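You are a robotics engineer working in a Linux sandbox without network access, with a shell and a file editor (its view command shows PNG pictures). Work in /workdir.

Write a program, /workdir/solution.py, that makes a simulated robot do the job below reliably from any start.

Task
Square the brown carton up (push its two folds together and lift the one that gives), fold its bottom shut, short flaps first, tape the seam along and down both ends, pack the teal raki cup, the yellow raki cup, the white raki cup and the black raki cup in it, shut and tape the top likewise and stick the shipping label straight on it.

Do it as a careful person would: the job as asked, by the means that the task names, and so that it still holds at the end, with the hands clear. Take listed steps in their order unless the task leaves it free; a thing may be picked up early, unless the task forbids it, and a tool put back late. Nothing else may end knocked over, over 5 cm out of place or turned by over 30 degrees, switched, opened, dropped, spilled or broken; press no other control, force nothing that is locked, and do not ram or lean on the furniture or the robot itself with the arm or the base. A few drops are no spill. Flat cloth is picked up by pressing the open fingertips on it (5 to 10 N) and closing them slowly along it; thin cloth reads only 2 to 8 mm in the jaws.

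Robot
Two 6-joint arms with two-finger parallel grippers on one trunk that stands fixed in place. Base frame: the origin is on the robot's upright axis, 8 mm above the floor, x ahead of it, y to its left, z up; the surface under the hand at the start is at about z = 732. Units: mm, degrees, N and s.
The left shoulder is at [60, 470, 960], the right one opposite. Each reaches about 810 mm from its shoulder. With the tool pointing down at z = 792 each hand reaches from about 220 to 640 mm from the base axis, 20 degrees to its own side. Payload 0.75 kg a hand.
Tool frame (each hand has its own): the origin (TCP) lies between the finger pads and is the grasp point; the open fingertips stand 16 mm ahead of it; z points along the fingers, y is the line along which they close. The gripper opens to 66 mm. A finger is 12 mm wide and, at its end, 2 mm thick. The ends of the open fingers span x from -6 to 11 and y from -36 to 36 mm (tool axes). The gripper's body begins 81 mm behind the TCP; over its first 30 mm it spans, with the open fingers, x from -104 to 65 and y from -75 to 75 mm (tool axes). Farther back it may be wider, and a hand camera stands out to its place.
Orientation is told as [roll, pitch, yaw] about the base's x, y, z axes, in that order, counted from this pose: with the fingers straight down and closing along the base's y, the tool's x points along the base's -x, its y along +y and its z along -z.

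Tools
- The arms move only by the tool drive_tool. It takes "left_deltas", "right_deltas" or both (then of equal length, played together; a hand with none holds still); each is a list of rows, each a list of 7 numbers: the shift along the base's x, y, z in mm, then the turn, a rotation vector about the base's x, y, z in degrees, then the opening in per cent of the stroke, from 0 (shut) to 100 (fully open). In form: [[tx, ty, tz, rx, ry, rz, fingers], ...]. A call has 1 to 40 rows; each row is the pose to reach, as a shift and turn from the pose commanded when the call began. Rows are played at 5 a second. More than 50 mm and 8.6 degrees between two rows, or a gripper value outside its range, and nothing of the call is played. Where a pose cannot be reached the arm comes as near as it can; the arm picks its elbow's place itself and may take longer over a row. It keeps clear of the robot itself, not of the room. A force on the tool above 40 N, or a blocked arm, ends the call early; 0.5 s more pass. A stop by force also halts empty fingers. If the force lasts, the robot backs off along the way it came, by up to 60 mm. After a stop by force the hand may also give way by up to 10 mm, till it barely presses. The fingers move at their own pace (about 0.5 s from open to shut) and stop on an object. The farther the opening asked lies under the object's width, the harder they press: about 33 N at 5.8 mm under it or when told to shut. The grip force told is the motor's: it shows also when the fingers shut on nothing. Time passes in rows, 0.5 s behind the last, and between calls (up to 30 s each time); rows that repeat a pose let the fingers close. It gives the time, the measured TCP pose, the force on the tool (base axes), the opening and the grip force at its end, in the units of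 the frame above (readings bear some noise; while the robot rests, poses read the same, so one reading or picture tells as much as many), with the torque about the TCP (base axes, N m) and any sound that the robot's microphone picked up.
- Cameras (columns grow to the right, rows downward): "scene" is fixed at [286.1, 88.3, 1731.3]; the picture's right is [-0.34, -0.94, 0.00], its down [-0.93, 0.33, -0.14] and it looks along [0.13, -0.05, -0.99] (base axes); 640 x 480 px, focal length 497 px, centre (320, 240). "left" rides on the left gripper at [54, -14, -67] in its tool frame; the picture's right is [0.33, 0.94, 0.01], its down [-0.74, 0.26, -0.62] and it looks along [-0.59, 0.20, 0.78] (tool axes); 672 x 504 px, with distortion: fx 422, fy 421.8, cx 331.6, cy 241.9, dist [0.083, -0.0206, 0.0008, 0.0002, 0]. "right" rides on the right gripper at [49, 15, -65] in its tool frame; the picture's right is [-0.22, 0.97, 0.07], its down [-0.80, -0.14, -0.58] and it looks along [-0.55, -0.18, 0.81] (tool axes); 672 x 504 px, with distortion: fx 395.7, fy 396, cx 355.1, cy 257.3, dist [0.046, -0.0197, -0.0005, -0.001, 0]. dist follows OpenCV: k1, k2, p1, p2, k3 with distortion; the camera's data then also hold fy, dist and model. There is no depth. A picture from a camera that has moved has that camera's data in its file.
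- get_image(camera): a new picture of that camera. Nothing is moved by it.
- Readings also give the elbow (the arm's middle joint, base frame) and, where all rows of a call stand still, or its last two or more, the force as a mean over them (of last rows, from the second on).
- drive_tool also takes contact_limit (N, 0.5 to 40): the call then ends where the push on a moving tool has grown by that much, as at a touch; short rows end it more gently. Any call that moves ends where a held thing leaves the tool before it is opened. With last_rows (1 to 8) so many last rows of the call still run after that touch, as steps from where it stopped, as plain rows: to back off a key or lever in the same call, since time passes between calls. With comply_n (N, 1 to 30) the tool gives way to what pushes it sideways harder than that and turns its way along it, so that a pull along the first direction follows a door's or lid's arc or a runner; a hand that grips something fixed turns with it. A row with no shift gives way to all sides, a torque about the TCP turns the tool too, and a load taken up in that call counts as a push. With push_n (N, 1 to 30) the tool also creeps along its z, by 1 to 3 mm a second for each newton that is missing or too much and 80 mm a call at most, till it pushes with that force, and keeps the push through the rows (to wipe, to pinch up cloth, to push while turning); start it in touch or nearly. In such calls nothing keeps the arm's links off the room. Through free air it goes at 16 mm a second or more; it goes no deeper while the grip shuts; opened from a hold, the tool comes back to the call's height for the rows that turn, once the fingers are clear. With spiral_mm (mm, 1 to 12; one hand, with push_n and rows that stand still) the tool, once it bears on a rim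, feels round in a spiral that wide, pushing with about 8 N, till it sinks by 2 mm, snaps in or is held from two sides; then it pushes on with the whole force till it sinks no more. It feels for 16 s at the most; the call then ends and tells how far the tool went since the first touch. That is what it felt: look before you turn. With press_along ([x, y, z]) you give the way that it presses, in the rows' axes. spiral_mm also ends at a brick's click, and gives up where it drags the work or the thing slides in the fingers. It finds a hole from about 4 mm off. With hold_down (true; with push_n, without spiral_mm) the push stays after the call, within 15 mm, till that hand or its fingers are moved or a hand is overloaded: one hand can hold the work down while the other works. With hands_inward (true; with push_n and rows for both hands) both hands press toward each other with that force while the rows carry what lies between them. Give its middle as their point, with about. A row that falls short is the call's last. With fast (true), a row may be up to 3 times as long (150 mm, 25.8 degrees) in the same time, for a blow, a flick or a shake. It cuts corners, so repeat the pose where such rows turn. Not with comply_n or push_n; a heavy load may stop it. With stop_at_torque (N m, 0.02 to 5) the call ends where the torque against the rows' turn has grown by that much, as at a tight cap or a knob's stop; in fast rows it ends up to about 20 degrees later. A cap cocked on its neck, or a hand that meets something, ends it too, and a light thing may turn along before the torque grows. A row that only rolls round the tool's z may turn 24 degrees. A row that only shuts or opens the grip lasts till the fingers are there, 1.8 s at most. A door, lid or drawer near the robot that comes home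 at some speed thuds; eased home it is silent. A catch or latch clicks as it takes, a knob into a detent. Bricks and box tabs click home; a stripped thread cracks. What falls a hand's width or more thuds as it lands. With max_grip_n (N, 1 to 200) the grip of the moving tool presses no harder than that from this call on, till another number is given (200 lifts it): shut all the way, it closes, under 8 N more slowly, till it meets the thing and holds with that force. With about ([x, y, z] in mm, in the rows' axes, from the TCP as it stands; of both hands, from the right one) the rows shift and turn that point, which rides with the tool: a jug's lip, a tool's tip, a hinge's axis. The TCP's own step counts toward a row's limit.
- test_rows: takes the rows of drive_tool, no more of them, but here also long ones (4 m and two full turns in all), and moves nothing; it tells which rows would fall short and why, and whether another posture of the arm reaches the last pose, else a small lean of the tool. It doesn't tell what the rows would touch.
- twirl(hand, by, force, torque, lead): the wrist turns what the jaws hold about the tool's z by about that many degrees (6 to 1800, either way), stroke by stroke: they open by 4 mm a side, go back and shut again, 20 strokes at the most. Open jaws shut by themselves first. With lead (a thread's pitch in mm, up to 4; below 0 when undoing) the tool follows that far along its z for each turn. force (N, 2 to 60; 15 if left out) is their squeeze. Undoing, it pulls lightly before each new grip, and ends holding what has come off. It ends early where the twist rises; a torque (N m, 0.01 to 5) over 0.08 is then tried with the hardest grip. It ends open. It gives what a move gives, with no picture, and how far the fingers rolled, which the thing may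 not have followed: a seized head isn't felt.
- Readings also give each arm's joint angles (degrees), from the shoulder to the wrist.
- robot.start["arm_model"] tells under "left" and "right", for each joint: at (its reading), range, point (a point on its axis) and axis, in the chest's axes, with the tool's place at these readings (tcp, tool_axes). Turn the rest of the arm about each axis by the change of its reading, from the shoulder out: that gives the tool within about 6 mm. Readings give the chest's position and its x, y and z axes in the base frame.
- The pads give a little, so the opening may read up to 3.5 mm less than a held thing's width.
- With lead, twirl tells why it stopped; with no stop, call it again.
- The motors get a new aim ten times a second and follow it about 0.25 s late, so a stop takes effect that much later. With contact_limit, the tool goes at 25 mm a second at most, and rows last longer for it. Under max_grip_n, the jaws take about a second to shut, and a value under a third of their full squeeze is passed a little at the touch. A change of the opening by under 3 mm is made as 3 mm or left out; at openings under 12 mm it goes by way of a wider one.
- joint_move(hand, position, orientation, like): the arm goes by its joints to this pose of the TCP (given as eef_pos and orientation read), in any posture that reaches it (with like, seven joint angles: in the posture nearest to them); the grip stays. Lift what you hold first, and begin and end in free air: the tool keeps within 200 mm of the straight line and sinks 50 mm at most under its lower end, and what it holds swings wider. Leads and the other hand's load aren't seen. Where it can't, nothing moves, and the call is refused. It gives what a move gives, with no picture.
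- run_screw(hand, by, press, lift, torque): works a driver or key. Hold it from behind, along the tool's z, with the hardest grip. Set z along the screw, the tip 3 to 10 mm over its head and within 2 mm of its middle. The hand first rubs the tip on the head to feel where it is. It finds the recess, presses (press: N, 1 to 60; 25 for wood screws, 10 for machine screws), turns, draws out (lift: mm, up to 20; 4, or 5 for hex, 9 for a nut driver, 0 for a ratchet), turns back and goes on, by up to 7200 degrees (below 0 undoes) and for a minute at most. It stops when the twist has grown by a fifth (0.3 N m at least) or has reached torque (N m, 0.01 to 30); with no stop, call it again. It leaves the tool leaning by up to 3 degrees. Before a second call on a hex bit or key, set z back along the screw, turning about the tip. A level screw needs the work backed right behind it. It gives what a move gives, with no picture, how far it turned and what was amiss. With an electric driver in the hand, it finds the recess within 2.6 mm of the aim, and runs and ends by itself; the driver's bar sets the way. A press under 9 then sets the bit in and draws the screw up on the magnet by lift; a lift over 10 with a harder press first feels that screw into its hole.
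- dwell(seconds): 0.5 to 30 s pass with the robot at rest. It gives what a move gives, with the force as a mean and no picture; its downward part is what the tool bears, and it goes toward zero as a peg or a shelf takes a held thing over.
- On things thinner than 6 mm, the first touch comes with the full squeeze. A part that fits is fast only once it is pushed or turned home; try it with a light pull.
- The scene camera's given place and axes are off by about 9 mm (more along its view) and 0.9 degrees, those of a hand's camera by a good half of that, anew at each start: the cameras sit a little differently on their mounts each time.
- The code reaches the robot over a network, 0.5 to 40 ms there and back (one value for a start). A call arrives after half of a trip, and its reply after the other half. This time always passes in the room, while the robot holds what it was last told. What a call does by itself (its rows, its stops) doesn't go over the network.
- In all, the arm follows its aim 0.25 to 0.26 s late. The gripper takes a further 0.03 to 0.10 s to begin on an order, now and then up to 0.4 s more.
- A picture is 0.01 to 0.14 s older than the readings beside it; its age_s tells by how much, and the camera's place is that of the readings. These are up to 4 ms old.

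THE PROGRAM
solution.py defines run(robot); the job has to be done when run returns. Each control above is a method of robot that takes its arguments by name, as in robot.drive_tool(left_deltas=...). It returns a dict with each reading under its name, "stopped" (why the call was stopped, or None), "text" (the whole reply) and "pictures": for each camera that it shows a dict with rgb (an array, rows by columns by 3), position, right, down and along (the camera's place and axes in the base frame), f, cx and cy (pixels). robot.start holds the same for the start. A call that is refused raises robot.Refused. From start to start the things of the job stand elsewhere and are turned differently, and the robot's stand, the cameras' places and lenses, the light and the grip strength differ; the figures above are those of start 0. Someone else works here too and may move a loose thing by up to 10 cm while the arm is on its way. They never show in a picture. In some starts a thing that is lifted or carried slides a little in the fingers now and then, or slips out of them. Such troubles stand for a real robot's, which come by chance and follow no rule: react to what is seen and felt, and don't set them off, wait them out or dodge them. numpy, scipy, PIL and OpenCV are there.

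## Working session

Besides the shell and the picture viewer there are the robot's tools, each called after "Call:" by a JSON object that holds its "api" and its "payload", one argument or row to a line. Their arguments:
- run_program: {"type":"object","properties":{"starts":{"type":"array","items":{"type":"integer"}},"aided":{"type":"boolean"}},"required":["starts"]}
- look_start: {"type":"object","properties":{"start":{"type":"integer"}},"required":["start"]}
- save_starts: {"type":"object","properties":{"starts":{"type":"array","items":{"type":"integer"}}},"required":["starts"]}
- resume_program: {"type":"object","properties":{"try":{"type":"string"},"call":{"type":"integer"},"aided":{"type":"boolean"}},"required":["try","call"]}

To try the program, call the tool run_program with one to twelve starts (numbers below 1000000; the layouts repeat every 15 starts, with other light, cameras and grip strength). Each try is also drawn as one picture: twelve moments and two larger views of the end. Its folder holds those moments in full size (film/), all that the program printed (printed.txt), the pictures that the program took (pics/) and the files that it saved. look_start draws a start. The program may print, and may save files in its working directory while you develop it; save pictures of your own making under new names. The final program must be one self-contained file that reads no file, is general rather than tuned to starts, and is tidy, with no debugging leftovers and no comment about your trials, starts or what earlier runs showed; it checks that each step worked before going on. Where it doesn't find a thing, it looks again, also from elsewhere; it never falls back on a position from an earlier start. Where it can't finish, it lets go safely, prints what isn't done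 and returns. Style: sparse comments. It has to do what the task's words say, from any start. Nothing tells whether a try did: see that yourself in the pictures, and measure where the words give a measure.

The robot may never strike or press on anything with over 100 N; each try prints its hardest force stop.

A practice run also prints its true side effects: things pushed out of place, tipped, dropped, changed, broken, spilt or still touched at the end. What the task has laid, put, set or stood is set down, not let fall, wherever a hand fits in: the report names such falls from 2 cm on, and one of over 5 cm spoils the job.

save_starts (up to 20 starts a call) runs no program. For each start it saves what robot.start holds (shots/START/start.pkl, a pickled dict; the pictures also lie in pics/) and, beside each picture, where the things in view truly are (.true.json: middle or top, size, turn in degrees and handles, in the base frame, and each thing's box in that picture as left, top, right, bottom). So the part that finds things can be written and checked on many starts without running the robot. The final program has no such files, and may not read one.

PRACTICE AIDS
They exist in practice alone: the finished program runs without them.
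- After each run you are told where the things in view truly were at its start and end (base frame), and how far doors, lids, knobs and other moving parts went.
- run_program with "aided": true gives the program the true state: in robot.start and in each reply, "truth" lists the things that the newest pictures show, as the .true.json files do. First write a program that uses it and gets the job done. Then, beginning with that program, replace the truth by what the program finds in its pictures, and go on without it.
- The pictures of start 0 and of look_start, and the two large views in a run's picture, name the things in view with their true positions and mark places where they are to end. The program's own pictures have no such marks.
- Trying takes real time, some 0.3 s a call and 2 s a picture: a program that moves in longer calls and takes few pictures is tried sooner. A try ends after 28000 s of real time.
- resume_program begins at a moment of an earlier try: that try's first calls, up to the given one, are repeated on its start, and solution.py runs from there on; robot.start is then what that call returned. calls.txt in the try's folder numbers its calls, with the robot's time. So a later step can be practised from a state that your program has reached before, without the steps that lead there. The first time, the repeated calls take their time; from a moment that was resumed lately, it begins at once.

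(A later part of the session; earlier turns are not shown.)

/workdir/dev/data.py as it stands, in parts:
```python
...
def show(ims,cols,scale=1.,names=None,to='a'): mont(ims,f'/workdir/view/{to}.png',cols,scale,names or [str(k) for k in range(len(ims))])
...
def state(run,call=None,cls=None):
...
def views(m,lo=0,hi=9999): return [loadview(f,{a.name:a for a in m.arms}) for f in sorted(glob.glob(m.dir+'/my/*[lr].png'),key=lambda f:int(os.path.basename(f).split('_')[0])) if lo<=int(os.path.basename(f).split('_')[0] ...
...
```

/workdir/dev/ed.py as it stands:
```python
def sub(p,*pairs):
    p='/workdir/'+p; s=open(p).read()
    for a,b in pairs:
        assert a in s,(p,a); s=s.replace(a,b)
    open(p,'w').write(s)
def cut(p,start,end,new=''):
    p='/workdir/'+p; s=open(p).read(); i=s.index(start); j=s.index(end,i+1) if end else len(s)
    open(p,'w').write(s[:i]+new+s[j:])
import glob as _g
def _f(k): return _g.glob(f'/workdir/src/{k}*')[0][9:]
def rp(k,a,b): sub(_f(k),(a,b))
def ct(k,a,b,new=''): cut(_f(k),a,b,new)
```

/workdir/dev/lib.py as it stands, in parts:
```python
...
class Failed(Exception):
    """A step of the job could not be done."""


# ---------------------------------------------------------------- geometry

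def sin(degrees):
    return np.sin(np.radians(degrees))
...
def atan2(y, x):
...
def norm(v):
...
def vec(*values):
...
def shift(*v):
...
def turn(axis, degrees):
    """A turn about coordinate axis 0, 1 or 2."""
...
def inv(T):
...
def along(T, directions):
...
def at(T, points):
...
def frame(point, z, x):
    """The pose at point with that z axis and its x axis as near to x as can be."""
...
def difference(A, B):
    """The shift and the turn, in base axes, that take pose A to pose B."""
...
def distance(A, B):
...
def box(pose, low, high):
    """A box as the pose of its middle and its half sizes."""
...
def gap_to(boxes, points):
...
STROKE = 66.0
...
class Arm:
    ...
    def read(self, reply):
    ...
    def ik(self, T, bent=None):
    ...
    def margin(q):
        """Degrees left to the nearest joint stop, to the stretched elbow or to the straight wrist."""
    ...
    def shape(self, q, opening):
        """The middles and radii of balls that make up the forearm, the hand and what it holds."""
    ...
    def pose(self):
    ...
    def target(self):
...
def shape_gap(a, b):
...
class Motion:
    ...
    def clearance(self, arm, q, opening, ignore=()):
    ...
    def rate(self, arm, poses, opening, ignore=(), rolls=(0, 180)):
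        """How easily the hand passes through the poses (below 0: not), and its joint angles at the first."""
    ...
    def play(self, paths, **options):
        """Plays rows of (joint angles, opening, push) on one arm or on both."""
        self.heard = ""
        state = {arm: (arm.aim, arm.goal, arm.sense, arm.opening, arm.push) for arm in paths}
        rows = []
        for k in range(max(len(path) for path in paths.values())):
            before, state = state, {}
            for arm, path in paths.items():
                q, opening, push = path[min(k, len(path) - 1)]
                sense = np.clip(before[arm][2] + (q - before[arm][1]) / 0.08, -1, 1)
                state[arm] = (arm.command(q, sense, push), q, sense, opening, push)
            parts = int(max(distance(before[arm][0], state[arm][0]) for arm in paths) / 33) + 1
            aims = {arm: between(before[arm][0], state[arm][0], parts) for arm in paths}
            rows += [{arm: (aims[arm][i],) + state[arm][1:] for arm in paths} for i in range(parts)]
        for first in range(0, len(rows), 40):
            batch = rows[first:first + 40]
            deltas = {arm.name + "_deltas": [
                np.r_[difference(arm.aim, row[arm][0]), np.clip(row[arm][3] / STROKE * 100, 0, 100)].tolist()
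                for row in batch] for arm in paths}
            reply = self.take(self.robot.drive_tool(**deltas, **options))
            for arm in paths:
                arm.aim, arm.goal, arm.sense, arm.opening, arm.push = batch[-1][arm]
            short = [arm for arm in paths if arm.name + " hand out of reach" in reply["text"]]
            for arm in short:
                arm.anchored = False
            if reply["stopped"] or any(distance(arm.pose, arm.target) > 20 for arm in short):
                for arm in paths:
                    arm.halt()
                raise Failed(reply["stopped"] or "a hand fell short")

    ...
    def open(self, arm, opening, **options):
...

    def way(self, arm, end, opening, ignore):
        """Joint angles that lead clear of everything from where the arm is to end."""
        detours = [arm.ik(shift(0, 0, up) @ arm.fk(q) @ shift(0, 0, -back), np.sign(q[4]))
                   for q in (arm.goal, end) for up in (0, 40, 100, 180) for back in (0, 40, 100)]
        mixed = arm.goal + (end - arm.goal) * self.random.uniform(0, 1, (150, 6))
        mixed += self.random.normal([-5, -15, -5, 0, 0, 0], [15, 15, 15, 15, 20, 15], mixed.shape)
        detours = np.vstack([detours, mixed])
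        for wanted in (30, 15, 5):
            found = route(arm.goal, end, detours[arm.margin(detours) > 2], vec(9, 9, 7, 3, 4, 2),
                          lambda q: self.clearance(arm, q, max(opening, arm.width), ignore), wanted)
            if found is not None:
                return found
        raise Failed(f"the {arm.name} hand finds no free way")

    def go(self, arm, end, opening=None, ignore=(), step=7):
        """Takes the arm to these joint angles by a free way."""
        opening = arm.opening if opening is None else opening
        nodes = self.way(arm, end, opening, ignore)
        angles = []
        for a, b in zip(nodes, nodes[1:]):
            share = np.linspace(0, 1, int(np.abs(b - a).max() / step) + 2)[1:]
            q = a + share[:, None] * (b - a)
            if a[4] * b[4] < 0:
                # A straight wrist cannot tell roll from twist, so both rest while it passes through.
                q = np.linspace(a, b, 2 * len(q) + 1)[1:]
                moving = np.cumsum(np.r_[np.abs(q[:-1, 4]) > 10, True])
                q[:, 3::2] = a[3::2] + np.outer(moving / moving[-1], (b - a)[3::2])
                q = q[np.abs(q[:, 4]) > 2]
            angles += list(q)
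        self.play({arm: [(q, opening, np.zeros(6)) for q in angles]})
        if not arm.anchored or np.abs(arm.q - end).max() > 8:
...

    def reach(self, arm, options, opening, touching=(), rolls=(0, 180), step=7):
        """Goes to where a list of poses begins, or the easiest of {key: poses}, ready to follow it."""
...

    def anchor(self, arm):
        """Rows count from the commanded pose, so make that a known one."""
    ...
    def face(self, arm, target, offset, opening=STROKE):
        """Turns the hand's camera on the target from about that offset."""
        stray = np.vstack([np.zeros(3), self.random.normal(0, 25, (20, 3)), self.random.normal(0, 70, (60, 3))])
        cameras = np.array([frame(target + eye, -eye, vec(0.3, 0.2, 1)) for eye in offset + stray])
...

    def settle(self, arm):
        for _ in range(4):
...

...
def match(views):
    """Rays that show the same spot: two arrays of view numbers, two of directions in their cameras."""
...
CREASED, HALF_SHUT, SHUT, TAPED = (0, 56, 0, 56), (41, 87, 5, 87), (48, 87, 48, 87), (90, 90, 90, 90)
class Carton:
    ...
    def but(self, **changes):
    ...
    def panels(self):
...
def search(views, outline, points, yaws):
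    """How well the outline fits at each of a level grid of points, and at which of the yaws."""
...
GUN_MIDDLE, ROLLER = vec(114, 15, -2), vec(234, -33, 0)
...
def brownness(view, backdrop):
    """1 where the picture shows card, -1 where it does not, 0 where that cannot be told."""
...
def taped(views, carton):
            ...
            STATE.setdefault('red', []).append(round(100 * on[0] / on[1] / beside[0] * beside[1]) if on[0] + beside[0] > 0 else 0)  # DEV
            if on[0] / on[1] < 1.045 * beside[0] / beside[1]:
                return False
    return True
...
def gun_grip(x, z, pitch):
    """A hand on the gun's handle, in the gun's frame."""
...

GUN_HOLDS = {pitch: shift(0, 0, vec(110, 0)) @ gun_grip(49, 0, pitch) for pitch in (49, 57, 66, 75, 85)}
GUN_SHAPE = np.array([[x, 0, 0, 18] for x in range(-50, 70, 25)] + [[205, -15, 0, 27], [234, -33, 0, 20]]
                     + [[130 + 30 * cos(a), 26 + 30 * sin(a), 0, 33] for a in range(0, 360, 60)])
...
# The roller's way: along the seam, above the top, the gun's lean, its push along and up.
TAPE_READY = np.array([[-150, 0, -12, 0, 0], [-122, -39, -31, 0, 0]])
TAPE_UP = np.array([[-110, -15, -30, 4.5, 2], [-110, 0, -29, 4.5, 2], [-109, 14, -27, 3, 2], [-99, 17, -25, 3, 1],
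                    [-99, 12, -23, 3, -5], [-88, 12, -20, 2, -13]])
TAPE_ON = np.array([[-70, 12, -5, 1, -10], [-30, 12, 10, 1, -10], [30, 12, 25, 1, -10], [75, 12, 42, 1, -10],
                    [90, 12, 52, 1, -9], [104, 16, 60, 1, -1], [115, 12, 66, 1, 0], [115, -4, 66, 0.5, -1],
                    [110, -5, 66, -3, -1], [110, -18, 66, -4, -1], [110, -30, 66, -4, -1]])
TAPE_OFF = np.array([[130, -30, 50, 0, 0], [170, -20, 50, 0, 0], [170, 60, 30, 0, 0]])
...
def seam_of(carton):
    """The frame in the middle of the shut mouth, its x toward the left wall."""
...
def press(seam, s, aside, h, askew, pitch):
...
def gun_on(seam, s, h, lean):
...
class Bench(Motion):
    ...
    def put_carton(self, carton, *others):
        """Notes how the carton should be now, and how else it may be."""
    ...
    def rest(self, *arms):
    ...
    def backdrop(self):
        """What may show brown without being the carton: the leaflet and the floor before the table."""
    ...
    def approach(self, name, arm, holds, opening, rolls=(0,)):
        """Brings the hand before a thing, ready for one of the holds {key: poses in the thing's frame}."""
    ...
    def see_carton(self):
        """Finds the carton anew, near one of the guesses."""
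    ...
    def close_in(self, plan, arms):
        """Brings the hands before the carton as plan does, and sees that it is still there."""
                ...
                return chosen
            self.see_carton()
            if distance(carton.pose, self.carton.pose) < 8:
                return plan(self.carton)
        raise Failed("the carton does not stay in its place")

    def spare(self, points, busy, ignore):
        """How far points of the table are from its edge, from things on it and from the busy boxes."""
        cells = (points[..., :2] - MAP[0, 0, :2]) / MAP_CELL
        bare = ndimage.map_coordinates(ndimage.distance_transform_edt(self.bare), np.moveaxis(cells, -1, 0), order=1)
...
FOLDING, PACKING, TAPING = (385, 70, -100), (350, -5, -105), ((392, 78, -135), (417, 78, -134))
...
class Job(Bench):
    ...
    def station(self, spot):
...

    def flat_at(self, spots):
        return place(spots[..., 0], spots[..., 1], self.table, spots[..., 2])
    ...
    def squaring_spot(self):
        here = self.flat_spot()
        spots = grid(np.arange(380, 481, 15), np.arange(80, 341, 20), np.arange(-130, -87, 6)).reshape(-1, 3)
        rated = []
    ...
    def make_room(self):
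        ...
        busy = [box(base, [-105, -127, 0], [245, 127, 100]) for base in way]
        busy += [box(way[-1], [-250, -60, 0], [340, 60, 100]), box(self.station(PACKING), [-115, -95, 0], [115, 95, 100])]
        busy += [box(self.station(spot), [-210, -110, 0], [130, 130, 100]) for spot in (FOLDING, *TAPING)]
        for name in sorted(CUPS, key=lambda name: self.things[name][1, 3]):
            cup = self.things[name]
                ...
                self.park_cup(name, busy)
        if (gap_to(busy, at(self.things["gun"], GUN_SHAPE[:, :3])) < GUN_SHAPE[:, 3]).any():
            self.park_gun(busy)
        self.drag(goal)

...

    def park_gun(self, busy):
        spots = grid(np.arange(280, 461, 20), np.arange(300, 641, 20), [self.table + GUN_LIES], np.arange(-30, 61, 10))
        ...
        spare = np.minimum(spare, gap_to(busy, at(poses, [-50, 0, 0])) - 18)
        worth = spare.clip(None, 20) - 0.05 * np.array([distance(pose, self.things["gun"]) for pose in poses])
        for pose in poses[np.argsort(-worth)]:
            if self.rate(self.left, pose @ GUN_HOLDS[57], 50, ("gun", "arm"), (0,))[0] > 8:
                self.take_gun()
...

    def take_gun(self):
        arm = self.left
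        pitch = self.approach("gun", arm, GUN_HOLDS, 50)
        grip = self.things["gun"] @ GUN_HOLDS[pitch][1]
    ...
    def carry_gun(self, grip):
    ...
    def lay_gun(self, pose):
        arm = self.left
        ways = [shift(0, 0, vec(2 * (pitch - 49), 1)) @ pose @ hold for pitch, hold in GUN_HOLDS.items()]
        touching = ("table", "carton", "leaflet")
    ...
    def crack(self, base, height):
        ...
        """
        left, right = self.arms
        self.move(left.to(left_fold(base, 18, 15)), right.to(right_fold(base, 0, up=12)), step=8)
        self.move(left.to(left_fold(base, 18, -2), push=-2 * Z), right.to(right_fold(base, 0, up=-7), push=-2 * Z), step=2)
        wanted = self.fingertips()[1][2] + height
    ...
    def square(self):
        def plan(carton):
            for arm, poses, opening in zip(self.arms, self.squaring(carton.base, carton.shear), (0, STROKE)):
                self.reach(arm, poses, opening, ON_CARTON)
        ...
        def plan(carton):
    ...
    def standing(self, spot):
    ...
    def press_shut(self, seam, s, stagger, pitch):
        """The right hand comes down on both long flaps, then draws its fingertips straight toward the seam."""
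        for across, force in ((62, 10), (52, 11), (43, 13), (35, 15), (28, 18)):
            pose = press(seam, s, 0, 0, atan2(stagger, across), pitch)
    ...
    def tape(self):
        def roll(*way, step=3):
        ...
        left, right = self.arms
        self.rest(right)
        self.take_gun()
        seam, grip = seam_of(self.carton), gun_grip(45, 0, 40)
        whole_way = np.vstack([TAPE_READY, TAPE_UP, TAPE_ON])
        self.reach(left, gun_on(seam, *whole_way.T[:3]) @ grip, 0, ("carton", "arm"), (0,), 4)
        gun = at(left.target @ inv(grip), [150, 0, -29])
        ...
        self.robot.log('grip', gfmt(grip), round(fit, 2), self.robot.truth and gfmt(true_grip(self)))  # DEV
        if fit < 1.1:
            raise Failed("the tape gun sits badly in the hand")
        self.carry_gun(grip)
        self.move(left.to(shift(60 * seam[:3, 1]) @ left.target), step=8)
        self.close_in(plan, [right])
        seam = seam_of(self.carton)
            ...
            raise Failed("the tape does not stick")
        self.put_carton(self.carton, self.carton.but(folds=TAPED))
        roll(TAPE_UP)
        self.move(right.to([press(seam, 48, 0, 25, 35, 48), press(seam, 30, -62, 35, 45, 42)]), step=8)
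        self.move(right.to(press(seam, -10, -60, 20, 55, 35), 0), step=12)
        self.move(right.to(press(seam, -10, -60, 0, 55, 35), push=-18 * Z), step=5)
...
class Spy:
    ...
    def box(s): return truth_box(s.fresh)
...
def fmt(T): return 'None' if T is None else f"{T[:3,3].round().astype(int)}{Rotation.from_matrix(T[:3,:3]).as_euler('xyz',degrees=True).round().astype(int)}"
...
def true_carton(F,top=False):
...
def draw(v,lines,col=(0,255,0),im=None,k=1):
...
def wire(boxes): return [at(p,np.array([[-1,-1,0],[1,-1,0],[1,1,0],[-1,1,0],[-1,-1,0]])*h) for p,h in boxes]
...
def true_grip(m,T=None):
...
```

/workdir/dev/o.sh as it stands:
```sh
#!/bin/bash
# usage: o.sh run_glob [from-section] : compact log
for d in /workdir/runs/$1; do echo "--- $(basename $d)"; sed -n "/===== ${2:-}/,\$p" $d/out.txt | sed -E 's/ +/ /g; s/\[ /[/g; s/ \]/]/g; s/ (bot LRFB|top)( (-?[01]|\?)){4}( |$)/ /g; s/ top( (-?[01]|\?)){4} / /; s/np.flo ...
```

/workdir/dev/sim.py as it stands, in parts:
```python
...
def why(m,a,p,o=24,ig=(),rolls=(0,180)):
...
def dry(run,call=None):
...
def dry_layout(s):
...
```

View /workdir/view/a.png

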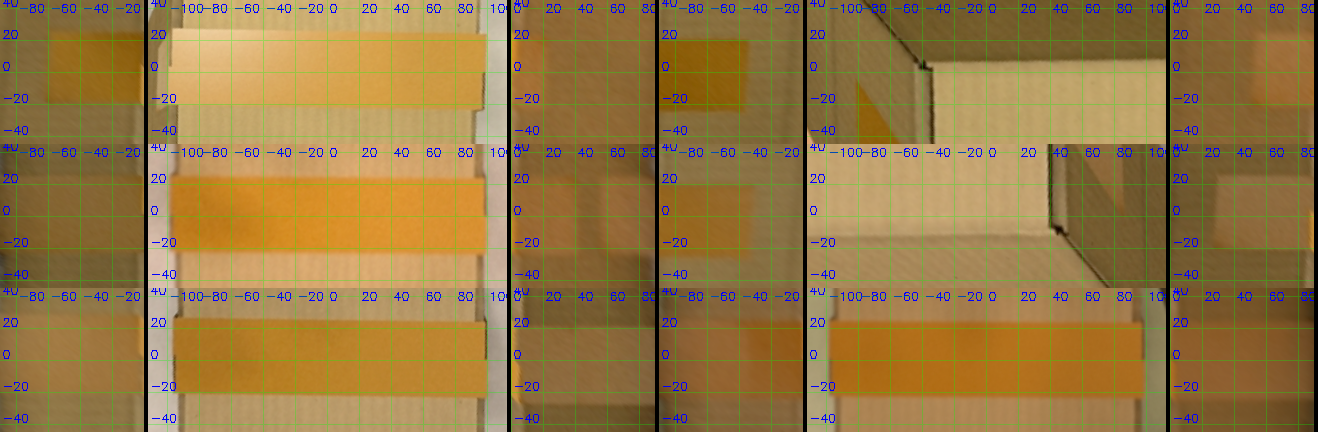

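```bash
cd /workdir && ./p <<'E'
for r,ns in (('52',range(395,402)),('52',range(501,506)),('52',range(597,602)),('49',range(577,582))):
    for n in ns:
        m=state('095_start'+r,n); L=m.left; T=m.robot.truth; S=seam_of(m.carton); c=true_carton(T,False); c.pose=lib.STATE['g']@c.pose
        G=inv(S)@L.pose@inv(true_grip(m)); d=inv(S)@seam_of(c)
        print(n,'tgt',at(inv(S)@L.target@inv(L.grip),ROLLER).round(),'true',at(G,ROLLER).round(),round(-atan2(G[0,0],-G[2,0])),'carton',fmt(d),'FL',along(inv(S),L.force).round(),'R',along(inv(S),difference(m.right.target,m.right.pose)[:3]).round(),m.right.force[2],[T.get(k+' top flap',{}).get('now') for k in('front','back')])
E
```

```text
395 tgt [-88.   0.  12.] true [-73.  -3.  12.] -24 carton [ 1 -2  0][0 0 0] FL [-3. -2.  5.] R [-0.  1.  1.] -0.4 [1.6, -3.9]
396 tgt [-88.   0.  12.] true [-73.  -3.  12.] -24 carton [ 1 -2  0][0 0 0] FL [-2. -2.  5.] R [ 0. -1. -0.] 16.0 [1.6, -4.1]
397 tgt [-30.  -0.  12.] true [-17.  -1.  12.] 7 carton [1 1 0][0 0 0] FL [-1. -2.  6.] R [ 0. -1. -0.] 15.1 [1.6, -6.7]
398 tgt [51.  0. 10.] true [54. -0. 11.] 33 carton [ 1  4 -1][0 0 0] FL [-2.  2.  4.] R [-0. -1. -1.] 16.3 [1.6, -9.5]
399 tgt [112.  -0.  13.] true [119.  -1.  13.] 65 carton [ 1  6 -1][0 0 0] FL [-2.  2. -4.] R [-0. -1. -2.] 16.2 [1.6, -12.2]
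400 tgt [110.   0. -30.] true [ 92.  -3. -35.] 65 carton [-17  13   0][-1 -1 -3] FL [ 0. -1. -4.] R [ -8.  -3. -30.] 1.0 [1.6, -7.6]
401 tgt [110.   0. -32.] true [ 97.  -1. -35.] 60 carton [-17  13   0][-1 -1 -3] FL [ 3. -2. -5.] R [ -8.  -3. -30.] 1.2 [1.6, -7.6]
501 tgt [-88.  -0.  12.] true [-71.   1.  13.] -24 carton [ 1  8 -1][-1  0 -1] FL [-3. -3.  5.] R [ -9.  -8. -29.] 1.4 [1.4, -10.5]
502 tgt [-30.  -0.  12.] true [-16.  -1.  12.] 7 carton [1 7 0][ 0  0 -1] FL [-2. -1.  4.] R [ -9.  -7. -29.] 1.2 [1.4, -9.9]
503 tgt [51.  0. 10.] true [53.  0. 12.] 33 carton [1 7 0][ 0  0 -1] FL [-1.  1.  4.] R [ -9.  -8. -29.] 0.8 [1.4, -9.8]
504 tgt [112.   0.  13.] true [119.  -1.  12.] 65 carton [1 7 0][-1  0 -1] FL [-3.  2. -5.] R [ -9.  -8. -29.] 0.4 [1.4, -8.0]
505 tgt [110.   0. -30.] true [ 91.  -2. -31.] 66 carton [-17   7   0][ 0 -2 -2] FL [-0.  1. -3.] R [ -9.  -8. -29.] 0.7 [1.4, -7.8]
597 tgt [-88.  -0.  12.] true [-76.   1.  12.] -23 carton [3 4 0][ 0  0 -1] FL [-3. -2.  6.] R [-1. -0. -1.] 15.2 [1.3, -8.5]
598 tgt [-30.  -0.  12.] true [-19.   1.  12.] 8 carton [3 5 0][ 0  0 -1] FL [-2. -1.  4.] R [-1. -1. -1.] 16.2 [1.3, -9.6]
599 tgt [51.  0. 10.] true [53.  3. 12.] 33 carton [3 5 0][ 0  0 -1] FL [-2.  2.  5.] R [-1. -1. -1.] 15.3 [1.3, -9.6]
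600 tgt [112.  -0.  13.] true [119.   0.  13.] 65 carton [3 5 0][ 0  0 -1] FL [-3.  2. -4.] R [-1. -1. -1.] 15.6 [1.3, -9.7]
601 tgt [110.  -0. -30.] true [115.   2. -38.] 63 carton [2 6 0][ 0  0 -1] FL [ 6.  1. -3.] R [-1. -0. -1.] 15.9 [1.3, -9.8]
577 tgt [-88.  -0.  12.] true [-62.  -0.  14.] -25 carton [ 2 -4  0][1 0 1] FL [-3. -2.  3.] R [-0.  1.  1.] 16.4 [-0.5, -0.9]
578 tgt [-30.  -0.  12.] true [-7. -5. 13.] 5 carton [ 2 -4  0][1 0 1] FL [-1. -2.  5.] R [-0.  1.  1.] 16.3 [-0.5, -1.0]
579 tgt [51.  0. 10.] true [52. -1. 12.] 35 carton [ 2 -4  0][1 0 1] FL [-2.  2.  5.] R [-0.  1.  1.] 16.5 [-0.5, -1.3]
580 tgt [112.  -0.  13.] true [120.  -2.  11.] 65 carton [ 2 -4  0][1 0 1] FL [-2.  3. -3.] R [-0.  1.  2.] 16.8 [-0.5, -1.3]
581 tgt [110.   0. -30.] true [114.  -4. -47.] 61 carton [ 1 -4  0][1 0 1] FL [ 5. -0. -3.] R [-0.  1.  2.] 16.0 [-0.5, -1.4]
```

```bash
cd /workdir && grep -h ">>" runs/09[45]_*/out.txt | grep -v ">> heard" | cut -c1-230; ./p <<'E'
for n in (253,254,850,851,1058,1059,426):
    m=state('095_start49',n)
    for a in m.arms: print(n,a.name,a.q.round(),a.offsets) if (a.name=='right')==(840<n<860) or n==426 else 0
E
grep -h "close in" runs/095_*/out.txt | awk '{printf "%s ",$4} END{print ""}'; dev/o.sh 095_start49 square | grep -A8 -E "^#(116|391|736) RETRY" | cut -c1-150
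```

```text
#116 >> stopped in row 5 (right hand): the held thing left the tool; the commanded pose is now the measured one
#254 >> left hand out of reach, approached as far as the arm can: row 31 (row 31: the arm can't take that pose from this posture; short by 22.0 mm and 5.0 degrees)
#391 >> stopped in row 7 (left hand): the held thing left the tool; the commanded pose is now the measured one
#736 >> stopped in row 6 (right hand): the held thing left the tool; the commanded pose is now the measured one
#851 >> left hand out of reach, approached as far as the arm can: row 24 (row 24: the arm can't take that pose from this posture; short by 11.0 mm and 4.0 degrees)
#1059 >> left hand out of reach, approached as far as the arm can: row 18 (row 18: the arm would meet the other arm; short by 7.0 mm and 2.0 degrees) | the right forearm leant on something, up to 10 N
#1061 >> the right forearm leant on something, up to 8 N
#1062 >> the right forearm leant on something, up to 8 N
253 left [  2.  16.  80.  32. 103. -58.] [-0.4 -0.1 -0.   2.  -1.3  0.5]
254 left [ 22.  -2. 125. -44.   0. -34.] [-0.4 -0.1 -0.   2.  -1.3  0.5]
850 right [ 43.  36.  99.  89.  55. -85.] [ 0.2  0.   0.3 -0.4 -2.4  0.8]
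851 right [ 43.  36.  99.  89.  55. -85.] [ 0.2  0.   0.3 -0.4 -2.4  0.8]
1058 left [ 84.  22.  80. -42.  60.  52.] [-0.4 -0.1 -0.   2.  -1.3  0.5]
1059 left [ 82.  53.  36. -41.  85.  35.] [-0.4 -0.1 -0.   2.  -1.3  0.5]
426 left [ 83.  22.  56. -34.  73.  25.] [-0.4 -0.1 -0.   2.  -1.3  0.5]
426 right [-10. -35. 125.   0.  70.  -0.] [ 0.2  0.   0.3 -0.4 -2.4  0.8]
0.97 0.94 0.94 0.95 0.71 0.67 0.96 0.96 0.97 0.92 0.99 0.91 0.85 0.9 0.97 0.96 0.96 0.77 0.88 0.88 0.99 0.95 0.94 0.95 0.14 0.98 0.96 0.92 0.94 0.96 0.93 0.94 0.92 0.97 0.24 0.52 0.43 0.63 0.99 0.96 0.96 0.95 0.23 0.01 0.08 0.98 0.96 0.95 0.98 0.96 0.9 0.94 0.88 0.96 0.29 0.98 0.88 0.86 0.95 0.64 0.82 0.82 0.84 0.96 0.95 0.96 0.92 0.98 0.9 0.83 0.89 0.97 0.64 0.8 0.81 
#116 RETRY stopped in row 5 (right hand): the held thing left the tool; the commanded pose is now the measured one ['set_up1839', 'square1786', 'make_
#134 carton [371 82 739][90 0 -87] 2 [0 0 0 0] 0.97 off[-0.3 -0.2 0.1 -0 -0 -0.2] true 2 [0 -0 0 0]
#141 spot teal 2 [316 -231 733][0 0 0] 0.55 [-3 0.4 0.3 0]
#141 squaring [367.1 151.5 -87] -7.492323016849383 ((6.007781299961525), array([425., 100., -118]))
#145 spot teal 1 [319 -233 733][0 0 0] 0.41 [0 -2.2 0.3 0]
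#147 grasp teal cup right 4.3
#158 spot black 1 [439 -176 733][0 0 0] 0.39 [-0.5 -1.3 0.3 0]
#160 grasp black cup right 4.6
#171 spot white 1 [567 -104 733][0 0 0] 0.38 [0.6 -1.1 0.3 0]
--
#391 RETRY stopped in row 7 (left hand): the held thing left the tool; the commanded pose is now the measured one ['tape2000', 'take_gun1672', 'move43
#410 carton [401 78 849][0 0 -133] 89 [48 87 48 87] 0.96 off[-0 -1.7 0.5 -0 -0 0.3] true 90 [49.1 86.7 48.7 86.8]
#417 spot gun 2 [322 347 762][0 0 14] 0.42 [0.6 -0 0.3 0.2]
#422 spot gun 1 [322 347 762][0 0 15] 0.23 [0.4 -0.7 0.3 0.6]
#424 grasp tape gun left 21.6
#427 RETRY the right hand cannot look at [285 -88 972] ['tape2005', 'look531', 'face516']
#436 laid 0 [-1.5 0.1 1.2]
#454 carton [401 77 849][0 0 -133] 89 [48 87 48 87] 0.96 off[0.1 -1.8 0.5 -0 -0 0.1] true 90 [49.1 86.7 48.7 86.8]
#460 spot gun 1 [323 348 762][0 0 15] 0.23 [-0.2 0.2 0.3 -0.2]
--
#736 RETRY stopped in row 6 (right hand): the held thing left the tool; the commanded pose is now the measured one ['pack1639', 'take_cup1610', 'move4
#754 carton [355 -2 781][0 0 -104] 90 [0 0 0 0] 0.9 off[0.8 -0.1 0.6 0 -0 -0.3] true 91 [-2.5 0 -4 -0]
#762 spot black 2 [492 -217 733][0 0 0] 0.5 [-2.7 1.6 0.3 0]
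#767 spot black 1 [494 -217 733][0 0 0] 0.39 [-1 1.7 0.3 0]
#769 grasp black cup right 4.3
#773 close in 0.91
#779 spot black 1 [311 -28 740][0 0 0] 0.32 [-2.9 0.4 0.3 0]
#779 packed [34 -30] true [35 -33 -15] 0 30.0
#779 ===== shut2 t 1778.7
```

```bash
cd /workdir && ./p <<'E'
import re
ims=[];nm=[]
for r in('49','51','52','53'):
    for l in open(f'/workdir/runs/095_start{r}/out.txt'):
        k=re.match(r'#(\d+) close in ([\d.]+)',l)
        if k and float(k[2])<.8 and sum(r==x[:2] for x in nm)<2:
            n=int(k[1]); m=state('095_start'+r,n); v=views(m,n,n)[0]; w=brownness(v,m.backdrop()); im=draw(v,wire(m.carton.panels()))
            im[::4,::4][w[::4,::4]<0]=(255,0,0); ims.append(im); nm.append(f'{r} {n} {k[2]}')
show(ims,4,.5,nm)
E
```

```text
(no output)
```

View /workdir/view/a.png

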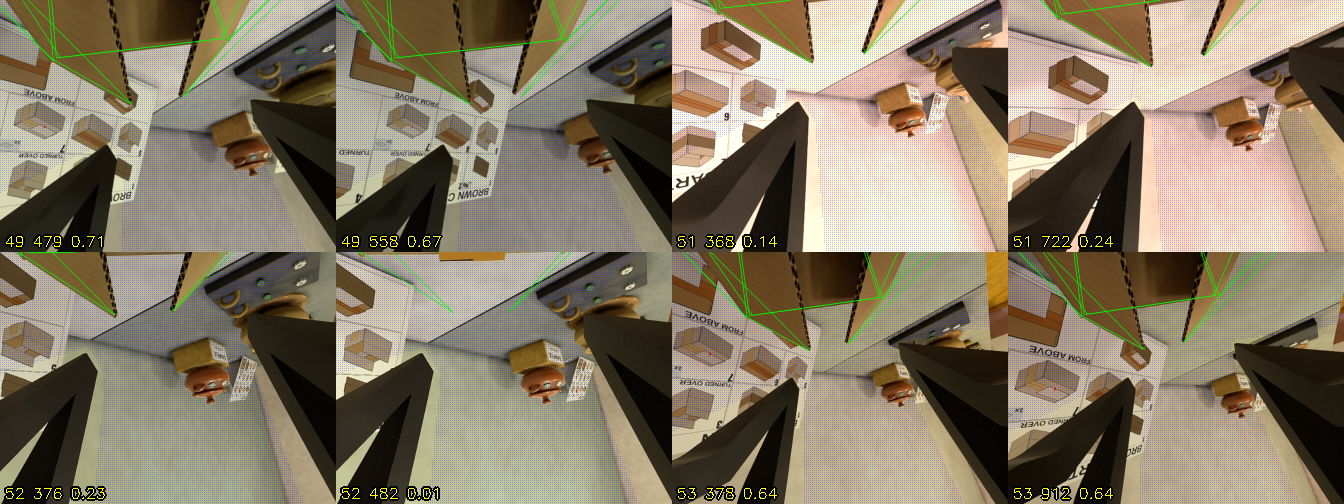

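```bash
cd /workdir/dev && python - <<'E'
from sim import *
for n in (390,1057):
    m=dry('095_start52' if n<500 else '095_start49',n); L,R=m.arms; seam=seam_of(m.carton); m.room.pop('gun',0)
    print(fmt(seam),R.q.round())
    r1=R.shape(R.ik(press(seam,42,0,0,37,48)),35); r0=R.shape(R.ik(press(seam,42,0,0,19,48)),66); r2=R.shape(R.ik(press(seam,-10,-48,0,55,35)),0)
    for p in (25,30,35,40,45,50,55,60,65):
        g=gun_grip(49,0,p); m.carry_gun(g); out=[]
        for W,r in((TAPE_READY,r1),(TAPE_UP,r1),(TAPE_ON,r2),(TAPE_OFF,r2)):
            P=gun_on(seam,*W.T[:3])@g; q=L.ik(P,1); hs=L.held_shape; a=shape_gap(L.shape(q,22),r); L.held_shape=hs[:0]; b=shape_gap(L.shape(q,22),r); L.held_shape=hs
            out.append(why(m,L,P,0,('carton','arm'),(0,))+' gun%3d arm%3d@%d'%(a.min(),b.min(),b.argmin()))
        print(p,' | '.join(out))
E
```

```text
[395  85 915][ 0  0 46] [ 51.  48.  50.  31.  49. -38.]
25   0j2@1  gun  8 arm  8@1 |  -2j2@1  gun 23 arm 23@0 |  14      gun 24 arm 56@1 |  -2j2@1  gun127 arm241@2
30  15      gun 20 arm 20@1 |  15      gun 25 arm 34@0 |  15      gun 24 arm 56@1 |  11j2@2  gun127 arm245@2
35  15      gun 33 arm 33@1 |  15      gun 25 arm 44@5 |  15      gun 24 arm 55@1 |  15      gun127 arm245@2
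40  15      gun 42 arm 45@1 |  15      gun 25 arm 43@5 |  15      gun 24 arm 54@1 |  15      gun127 arm245@2
45  15      gun 42 arm 49@0 |  15      gun 25 arm 43@5 |  15      gun 24 arm 54@1 |  15      gun127 arm245@2
50  15      gun 42 arm 49@0 |  15      gun 25 arm 42@5 |  15      gun 24 arm 53@1 |  15      gun127 arm245@2
55  15      gun 42 arm 48@0 |  15      gun 25 arm 41@5 |  15      gun 24 arm 53@1 |  15      gun127 arm245@2
60  15      gun 42 arm 48@0 |  15      gun 25 arm 41@5 |  12      gun 24 arm 53@1 |  15      gun127 arm245@2
65  15      gun 42 arm 47@0 |  15      gun 25 arm 40@5 |   4sg1   gun 24 arm 53@1 |  15      gun127 arm246@2
[420  75 828][ 0  0 48] [ 51.  55.  51.  31.  41. -47.]
25  -2j2@1  gun-16 arm-16@1 |  -2j2@1  gun-12 arm-12@0 |   7j1@10 gun 24 arm 56@1 |  12      gun127 arm245@2
30  14      gun -5 arm -5@1 |  15      gun  0 arm  0@0 |  12      gun 24 arm 56@1 |  15      gun127 arm245@2
35  15      gun  7 arm  7@1 |  15      gun 11 arm 11@0 |  15      gun 24 arm 55@1 |  15      gun127 arm245@2
40  15      gun 20 arm 20@1 |  15      gun 24 arm 24@0 |  15      gun 24 arm 54@1 |  15      gun127 arm245@2
45  15      gun 30 arm 33@1 |  15      gun 25 arm 36@0 |  15      gun 24 arm 54@1 |  15      gun127 arm245@2
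50  15      gun 30 arm 42@0 |  15      gun 25 arm 36@5 |  15      gun 24 arm 53@1 |  15      gun127 arm245@2
55  15      gun 30 arm 41@0 |  15      gun 25 arm 35@5 |   8sg1   gun 24 arm 53@1 |  15      gun127 arm245@2
60  15      gun 30 arm 41@0 |  15      gun 25 arm 34@5 |   0sg1   gun 24 arm 53@1 |  15      gun127 arm245@2
65  15      gun 30 arm 40@0 |  15      gun 25 arm 34@5 |  -2sg1   gun 24 arm 53@1 |  15      gun127 arm246@2
```

```bash
cd /workdir/dev && python - <<'E'
from sim import *
m=dry('095_start49',1057); L,R=m.arms; seam=seam_of(m.carton); m.room.pop('gun',0); g=gun_grip(49,0,31); m.carry_gun(g)
for lean in(-31,-25,-20):
  sh=L.shape(L.ik(gun_on(seam,vec(-122,-110,-109),vec(-39,-15,14),lean)@g,1),22); out=[]
  for s,st,p in((42,21,48),(42,28,48),(42,21,42),(42,21,54),(52,21,48),(52,28,48)):
    r=R.shape(R.ik(press(seam,s,0,0,atan2(st,28),p)),norm([st,28])); d=norm(sh[0][:,:,None]-r[0])-sh[1][:,None]-r[1]; k=np.unravel_index(d.argmin(),d.shape)
    out.append(f"{s,st,p} {d.min():.0f} {tuple(map(int,k))} {why(m,R,[press(seam,s,0,h,atan2(st,a),p) for h,a in((85,62),(0,62),(0,28))],40,('carton','arm'),(0,))}")
  print(lean,*out)
print(len(sh[1]),len(r[1]))
for s in range(15):
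    m=dry_layout(s); m.robot.loud=False
    try: m.make_room()
    except Failed as e: print(e)
    m.rest(); out=[]
    for top in(0,1):
        m.carton.sealed=top; m.put_carton(m.standing(TAPING[top]).but(shear=90,folds=SHUT)); out+=[why(m,m.left,m.things['gun']@shift(0,0,vec(110,0))@gun_grip(49,0,p),50,('gun',),(0,)) for p in(42,49,56)]
    print(s,fmt(m.gun_home),fmt(m.things['gun']),*out)
E
```

```text
-31 (42, 21, 48) -3 (0, 22, 28)  12      (42, 28, 48) 9 (0, 22, 28)   7j1@2  (42, 21, 42) 3 (0, 22, 28)  14      (42, 21, 54) -6 (0, 22, 28)   8j1@2  (52, 21, 48) -1 (0, 22, 28)   8j1@2  (52, 28, 48) 16 (0, 22, 27)   2j1@2 
-25 (42, 21, 48) 2 (0, 22, 28)  12      (42, 28, 48) 15 (0, 22, 28)   7j1@2  (42, 21, 42) 8 (0, 22, 28)  14      (42, 21, 54) -0 (0, 22, 28)   8j1@2  (52, 21, 48) 5 (0, 22, 28)   8j1@2  (52, 28, 48) 25 (0, 22, 28)   2j1@2 
-20 (42, 21, 48) 8 (0, 22, 29)  12      (42, 28, 48) 26 (0, 22, 29)   7j1@2  (42, 21, 42) 13 (0, 22, 29)  14      (42, 21, 54) 9 (0, 22, 29)   8j1@2  (52, 21, 48) 15 (0, 22, 29)   8j1@2  (52, 28, 48) 38 (0, 22, 28)   2j1@2 
46 33
0 [446 437 761][ 0  0 58] [440 520 761][ 0  0 30]   4tab1   13        9sg1     4tab1   13        9sg1  
1 [340 452 763][ 0  0 18] [340 452 763][ 0  0 18]   3tab1   14       10sg0     3tab1   14       10sg0  
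2 [364 509 763][  0   0 -43] [300 640 763][  0   0 -30]   4tab1    9tru1    9tru1    4tab1    9tru1    9tru1 
3 [386 360 769][0 0 6] [386 360 769][0 0 6]   4tab1   15       11sg1     4tab1   15       11sg1  
4 [318 349 761][ 0  0 14] [318 349 761][ 0  0 14]   0tru1   -8tru1   -4tru1    0tru1   -8tru1   -4tru1 
5 [307 401 767][  0   0 -32] [360 500 767][  0   0 -30]   4tab1   15       15        4tab1   15       15     
6 [412 498 776][ 0  0 -6] [412 498 776][ 0  0 -6]   3tab1    3sg0     2sg1     3tab1    3sg0     2sg1  
7 [414 249 779][ 0  0 14] [420 360 779][ 0  0 40]   4tab1   15       15        4tab1   15       15     
8 [383 500 775][ 0  0 16] [383 500 775][ 0  0 16]   3tab1    4sg0     2sg0     3tab1    4sg0     2sg0  
9 [305 418 763][ 0  0 -5] [305 418 763][ 0  0 -5] -25sg0   -23tru1   -2tru1  -25sg0   -23tru1   -2tru1 
10 [465 462 763][  0   0 -11] [465 462 763][  0   0 -11]   3tab1    3sg0     1sg1     3tab1    3sg0     1sg1  
11 [405 458 774][  0   0 -14] [340 420 774][ 0  0 10]   4tab1   12        9sg0     4tab1   12        9sg0  
12 [365 398 763][ 0  0 20] [365 398 763][ 0  0 20]   3tab1   15       15        3tab1   15       15     
13 [406 442 773][ 0  0 13] [406 442 773][ 0  0 13]   3tab1    9sg0     6sg1     3tab1    9sg0     6sg1  
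14 [372 408 772][ 0  0 -7] [372 408 772][ 0  0 -7]   1tab1   -1sg0    -8sg0     1tab1   -1sg0    -8sg0  
```

```bash
cd /workdir && python - <<'E'
import sys; sys.path.insert(0,'dev')
from ed import *
rp('10','''    """A step of the job could not be done."""
''','''    """A step of the job could not be done."""


class FellShort(Failed):
    """An arm could not follow its rows."""
''')
rp('25','''raise Failed(reply["stopped"] or "a hand fell short")''','''raise Failed(reply["stopped"]) if reply["stopped"] else FellShort("a hand fell short")''')
ct('25','    def go(self','    def reach(','''    def go(self, arm, end, opening=None, step=7, tries=3):
        """Takes the arm to these joint angles by a free way."""
        opening = arm.opening if opening is None else opening
        nodes = self.way(arm, end, opening)
        angles = []
        for a, b in zip(nodes, nodes[1:]):
            q = np.linspace(a, b, int(np.abs(b - a).max() / step) + 2)[1:]
            if a[4] * b[4] < 0:
                # A straight wrist cannot tell roll from twist, so both rest while it passes through.
                q = np.linspace(a, b, 2 * len(q) + 1)[1:]
                moving = np.cumsum(np.r_[np.abs(q[:-1, 4]) > 10, True])
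                q[:, 3::2] = a[3::2] + np.outer(moving / moving[-1], (b - a)[3::2])
                q = q[np.abs(q[:, 4]) > 2]
            angles += list(q)
        try:
            self.play({arm: [(q, opening, np.zeros(6)) for q in angles]})
        except FellShort:
            if tries == 1:
                raise
            arm.goal = np.r_[arm.q[:4], np.copysign(14, end[4]) if abs(arm.q[4]) < 10 else arm.q[4], arm.q[5]]
            self.anchor(arm)
            return self.go(arm, end, opening, step, tries - 1)
        if not arm.anchored or np.abs(arm.q - end).max() > 8:
            self.anchor(arm)

''')
rp('25','def way(self, arm, end, opening, ignore):','def way(self, arm, end, opening):')
rp('25','max(opening, arm.width), ignore), wanted)','max(opening, arm.width)), wanted)')
ct('25','        stray = np.vstack','    def settle','''        for spread in (70, 80, 100, 130):
            stray = np.vstack([np.zeros(3), self.random.normal(0, 25, (20, 3)), self.random.normal(0, spread, (60, 3))])
            cameras = np.array([frame(target + eye, -eye, vec(0.3, 0.2, 1)) for eye in offset + stray])
            poses = cameras[:, None] @ turn(2, np.arange(0, 360, 20)) @ turn(0, -10) @ inv(arm.mount)
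            q = np.array([arm.ik(poses, bent) for bent in (1, -1)])
            cost = (norm((q - arm.goal) * [1, 1, 1, 0.5, 0.5, 0.4]) * 0.3 + norm(stray)[:, None])[arm.margin(q) > 6]
            q = q[arm.margin(q) > 6]
            free = self.clearance(arm, q, opening) > 20
            if free.any():
                return self.go(arm, q[free][cost[free].argmin()], opening)
        raise Failed(f"the {arm.name} hand cannot look at {np.round(target)}")

''')
rp('80','''        busy += [box(way[-1], [-250, -60, 0], [340, 60, 100]), box(self.station(PACKING), [-115, -95, 0], [115, 95, 100])]
        busy += [box(self.station(spot), [-210, -110, 0], [130, 130, 100]) for spot in (FOLDING, *TAPING)]
''','''        busy += [box(way[-1], [-250, -60, 0], [340, 60, 100]), *self.stations()]
''')
rp('80','''    def flat_at(self''','''    def stations(self):
        return [box(self.station(PACKING), [-115, -95, 0], [115, 95, 100]),
                *[box(self.station(spot), [-210, -110, 0], [130, 130, 100]) for spot in (FOLDING, *TAPING)]]

    def flat_at(self''')
rp('80','''        if (gap_to(busy, at(self.things["gun"], GUN_SHAPE[:, :3])) < GUN_SHAPE[:, 3]).any():
            self.park_gun(busy)
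''','''        self.park_gun(busy)
''')
ct('80','    def park_gun','        spots = grid','''    def gun_ease(self, pose):
        return self.rate(self.left, pose @ GUN_HOLDS[TAPING_PITCH], 50, ("gun", "arm"), (0,))[0]

    def park_gun(self, busy):
        """Sees to it that the gun lies out of the way, and so that it can be taken for taping."""
        here = self.things["gun"]
        if (gap_to(busy, at(here, GUN_SHAPE[:, :3])) > GUN_SHAPE[:, 3]).all() and self.gun_ease(here) > 2:
            return
''')
rp('80','''distance(pose, self.things["gun"]) for pose in poses''','''distance(pose, here) for pose in poses''')
rp('80','''            if self.rate(self.left, pose @ GUN_HOLDS[57], 50, ("gun", "arm"), (0,))[0] > 8:''','''            if self.gun_ease(pose) > 9:''')
rp('80','''    def take_gun(self):
        arm = self.left
        pitch = self.approach("gun", arm, GUN_HOLDS, 50)''','''    def take_gun(self, pitches=tuple(GUN_HOLDS)):
        arm = self.left
        pitch = self.approach("gun", arm, {pitch: GUN_HOLDS[pitch] for pitch in pitches}, 50)''')
rp('60','GUN_HOLDS = {pitch: shift(0, 0, vec(110, 0)) @ gun_grip(49, 0, pitch) for pitch in (49,','TAPING_PITCH = 49\nGUN_HOLDS = {pitch: shift(0, 0, vec(110, 0)) @ gun_grip(49, 0, pitch) for pitch in (TAPING_PITCH,')
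rp('80','(pitch - 49)','(pitch - TAPING_PITCH)')
ct('80','''        def plan(carton):
            self.reach(right, press(seam_of''','''        left, right = self.arms
        self.rest(right)
        self.take_gun()''')
rp('80','''        self.rest(right)
        self.take_gun()''','''        self.rest(right)
        self.park_gun(self.stations())
        self.take_gun([TAPING_PITCH])''')
rp('80','''        whole_way = np.vstack([TAPE_READY, TAPE_UP, TAPE_ON])
        self.reach(left, gun_on(seam, *whole_way.T[:3]) @ grip, 0, ("carton", "arm"), (0,), 4)''','''        whole_way = gun_on(seam, *np.vstack([TAPE_READY, TAPE_UP, TAPE_ON, TAPE_OFF]).T[:3])
        self.reach(left, whole_way @ grip, 0, ("carton", "arm"), (0,), 4)''')
rp('80','''        if fit < 1.1:
''','''        if fit < 1.1 or left.margin(left.ik(whole_way @ grip)).min() < 2:
''')
ct('80','        self.close_in(plan, [right])','        self.put_carton(self.carton, self.carton.but(folds=TAPED))','''        self.see_carton()
        seam = seam_of(self.carton)
        self.reach(right, press(seam, 42, 0, vec(85, 0), 23, 44), STROKE, ("carton", "arm"), (0,))
        self.press_shut(seam, 42, 26, 44)
        roll(TAPE_READY, step=8)
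        if not any("rip" in roll([-110, h, -29, 4.5, 0]) for h in range(-39, -14, 3)):
            raise Failed("the tape does not stick")
''')
rp('80','((62, 10), (52, 11)','((61, 10), (52, 11)')
rp('80','press(seam, 48, 0, 25, 35, 48), press(seam, 30, -62, 35, 45, 42)','press(seam, 48, 0, 25, 42, 44), press(seam, 30, -56, 35, 48, 40)')
rp('80','press(seam, -10, -60,','press(seam, -10, -48,')
rp('60','[-122, -39, -31, 0, 0]','[-122, -39, -29, 0, 0]')
rp('60','[[-110, -15, -30, 4.5, 2], [-110, 0, -29, 4.5, 2]','[[-110, -15, -29, 4.5, 2], [-110, 0, -28, 4.5, 2]')
rp('50','< 1.045 *','< 1.03 *')
E
grep -n "self.go(" src/*.py | cut -c1-120; for r in 49 52 53; do dev/o.sh 095_start$r label | cut -c1-150 | sed 's/array//g' | head -8; done
./p <<'E'
import re
ims=[];nm=[]
for r in('49','52','53'):
    t=open(f'/workdir/runs/095_start{r}/out.txt').read(); a,b,c=[int(re.search(r'#(\d+) '+k,t)[1]) for k in('peeled','over','done')]
    m=state('095_start'+r,b); V=views(m,b,b+6)[:2]+views(m,c+1,c+9)[:1]; ims+=[v.rgb[:,:,::-1].copy() for v in V]; nm+=[r+v.name for v in V]
show(ims,3,.62,nm)
E
```

```text
src/25_motion.py:186:            return self.go(arm, end, opening, step, tries - 1)
src/25_motion.py:193:        self.go(arm, q, opening, step=step)
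src/25_motion.py:221:                return self.go(arm, q[free][cost[free].argmin()], opening)
src/70_bench.py:36:            self.go(arm, REST, STROKE)
src/70_bench.py:53:                self.go(arm, vec(*q))
--- 095_start49
#1161 ===== label t 2685.9
#1166 spot label 1 [579 -323 808][0 0 33] 0.46 [-0.8 -0.3 0.3 0.2]
#1171 peeled 20 0 (([2., -10., 59]), False, (0.8), 35) 0.2
#1176 over (([2., -12., 59]), ([2., -0., 61]), (0.4), 26) 0.2
#1186 pressed (([2., 17., 58]), ([5., 0., 8]), (1.4), 0) 0.2
#1208 done (([41., 591., 224]), ([2., 0., -0]), (1.4), 0) 65.5
#1215 ===== home t 2801.5
--- 095_start52
#987 ===== label t 2257.0
#992 spot label 1 [569 -304 826][0 0 -25] 0.26 [0.7 1.1 -0.2 1.2]
#997 peeled 20 0 (([2., -10., 57]), False, (-0.2), 35) 0.0
#1002 over (([3., -10., 58]), ([-0., -0., 61]), (-1.1), 26) 0.0
#1011 pressed (([2., 17., 56]), ([2., -1., 8]), (0.9), 0) 0.0
#1033 done (([-45., 595., 182]), ([0., -4., 0]), (-0.1), 0) 66.0
#1041 ===== home t 2381.7
--- 095_start53
#1113 ===== label t 2667.9
#1117 spot label 1 [524 -202 821][0 0 0] 0.44 [0.7 0.4 0.1 0.4]
#1123 peeled 20 0 (([-0., -11., 56]), False, (-0.4), 34) 0.1
#1128 over (([2., -12., 58]), ([-0., -1., 59]), (-1.1), 26) 0.1
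#1138 pressed (([1., 17., 56]), ([4., -1., 8]), (-0.1), 0) 0.1
#1160 done (([-2., 609., 173]), ([2., -3., -0]), (-0.1), 0) 65.8
#1168 ===== home t 2793.7
```

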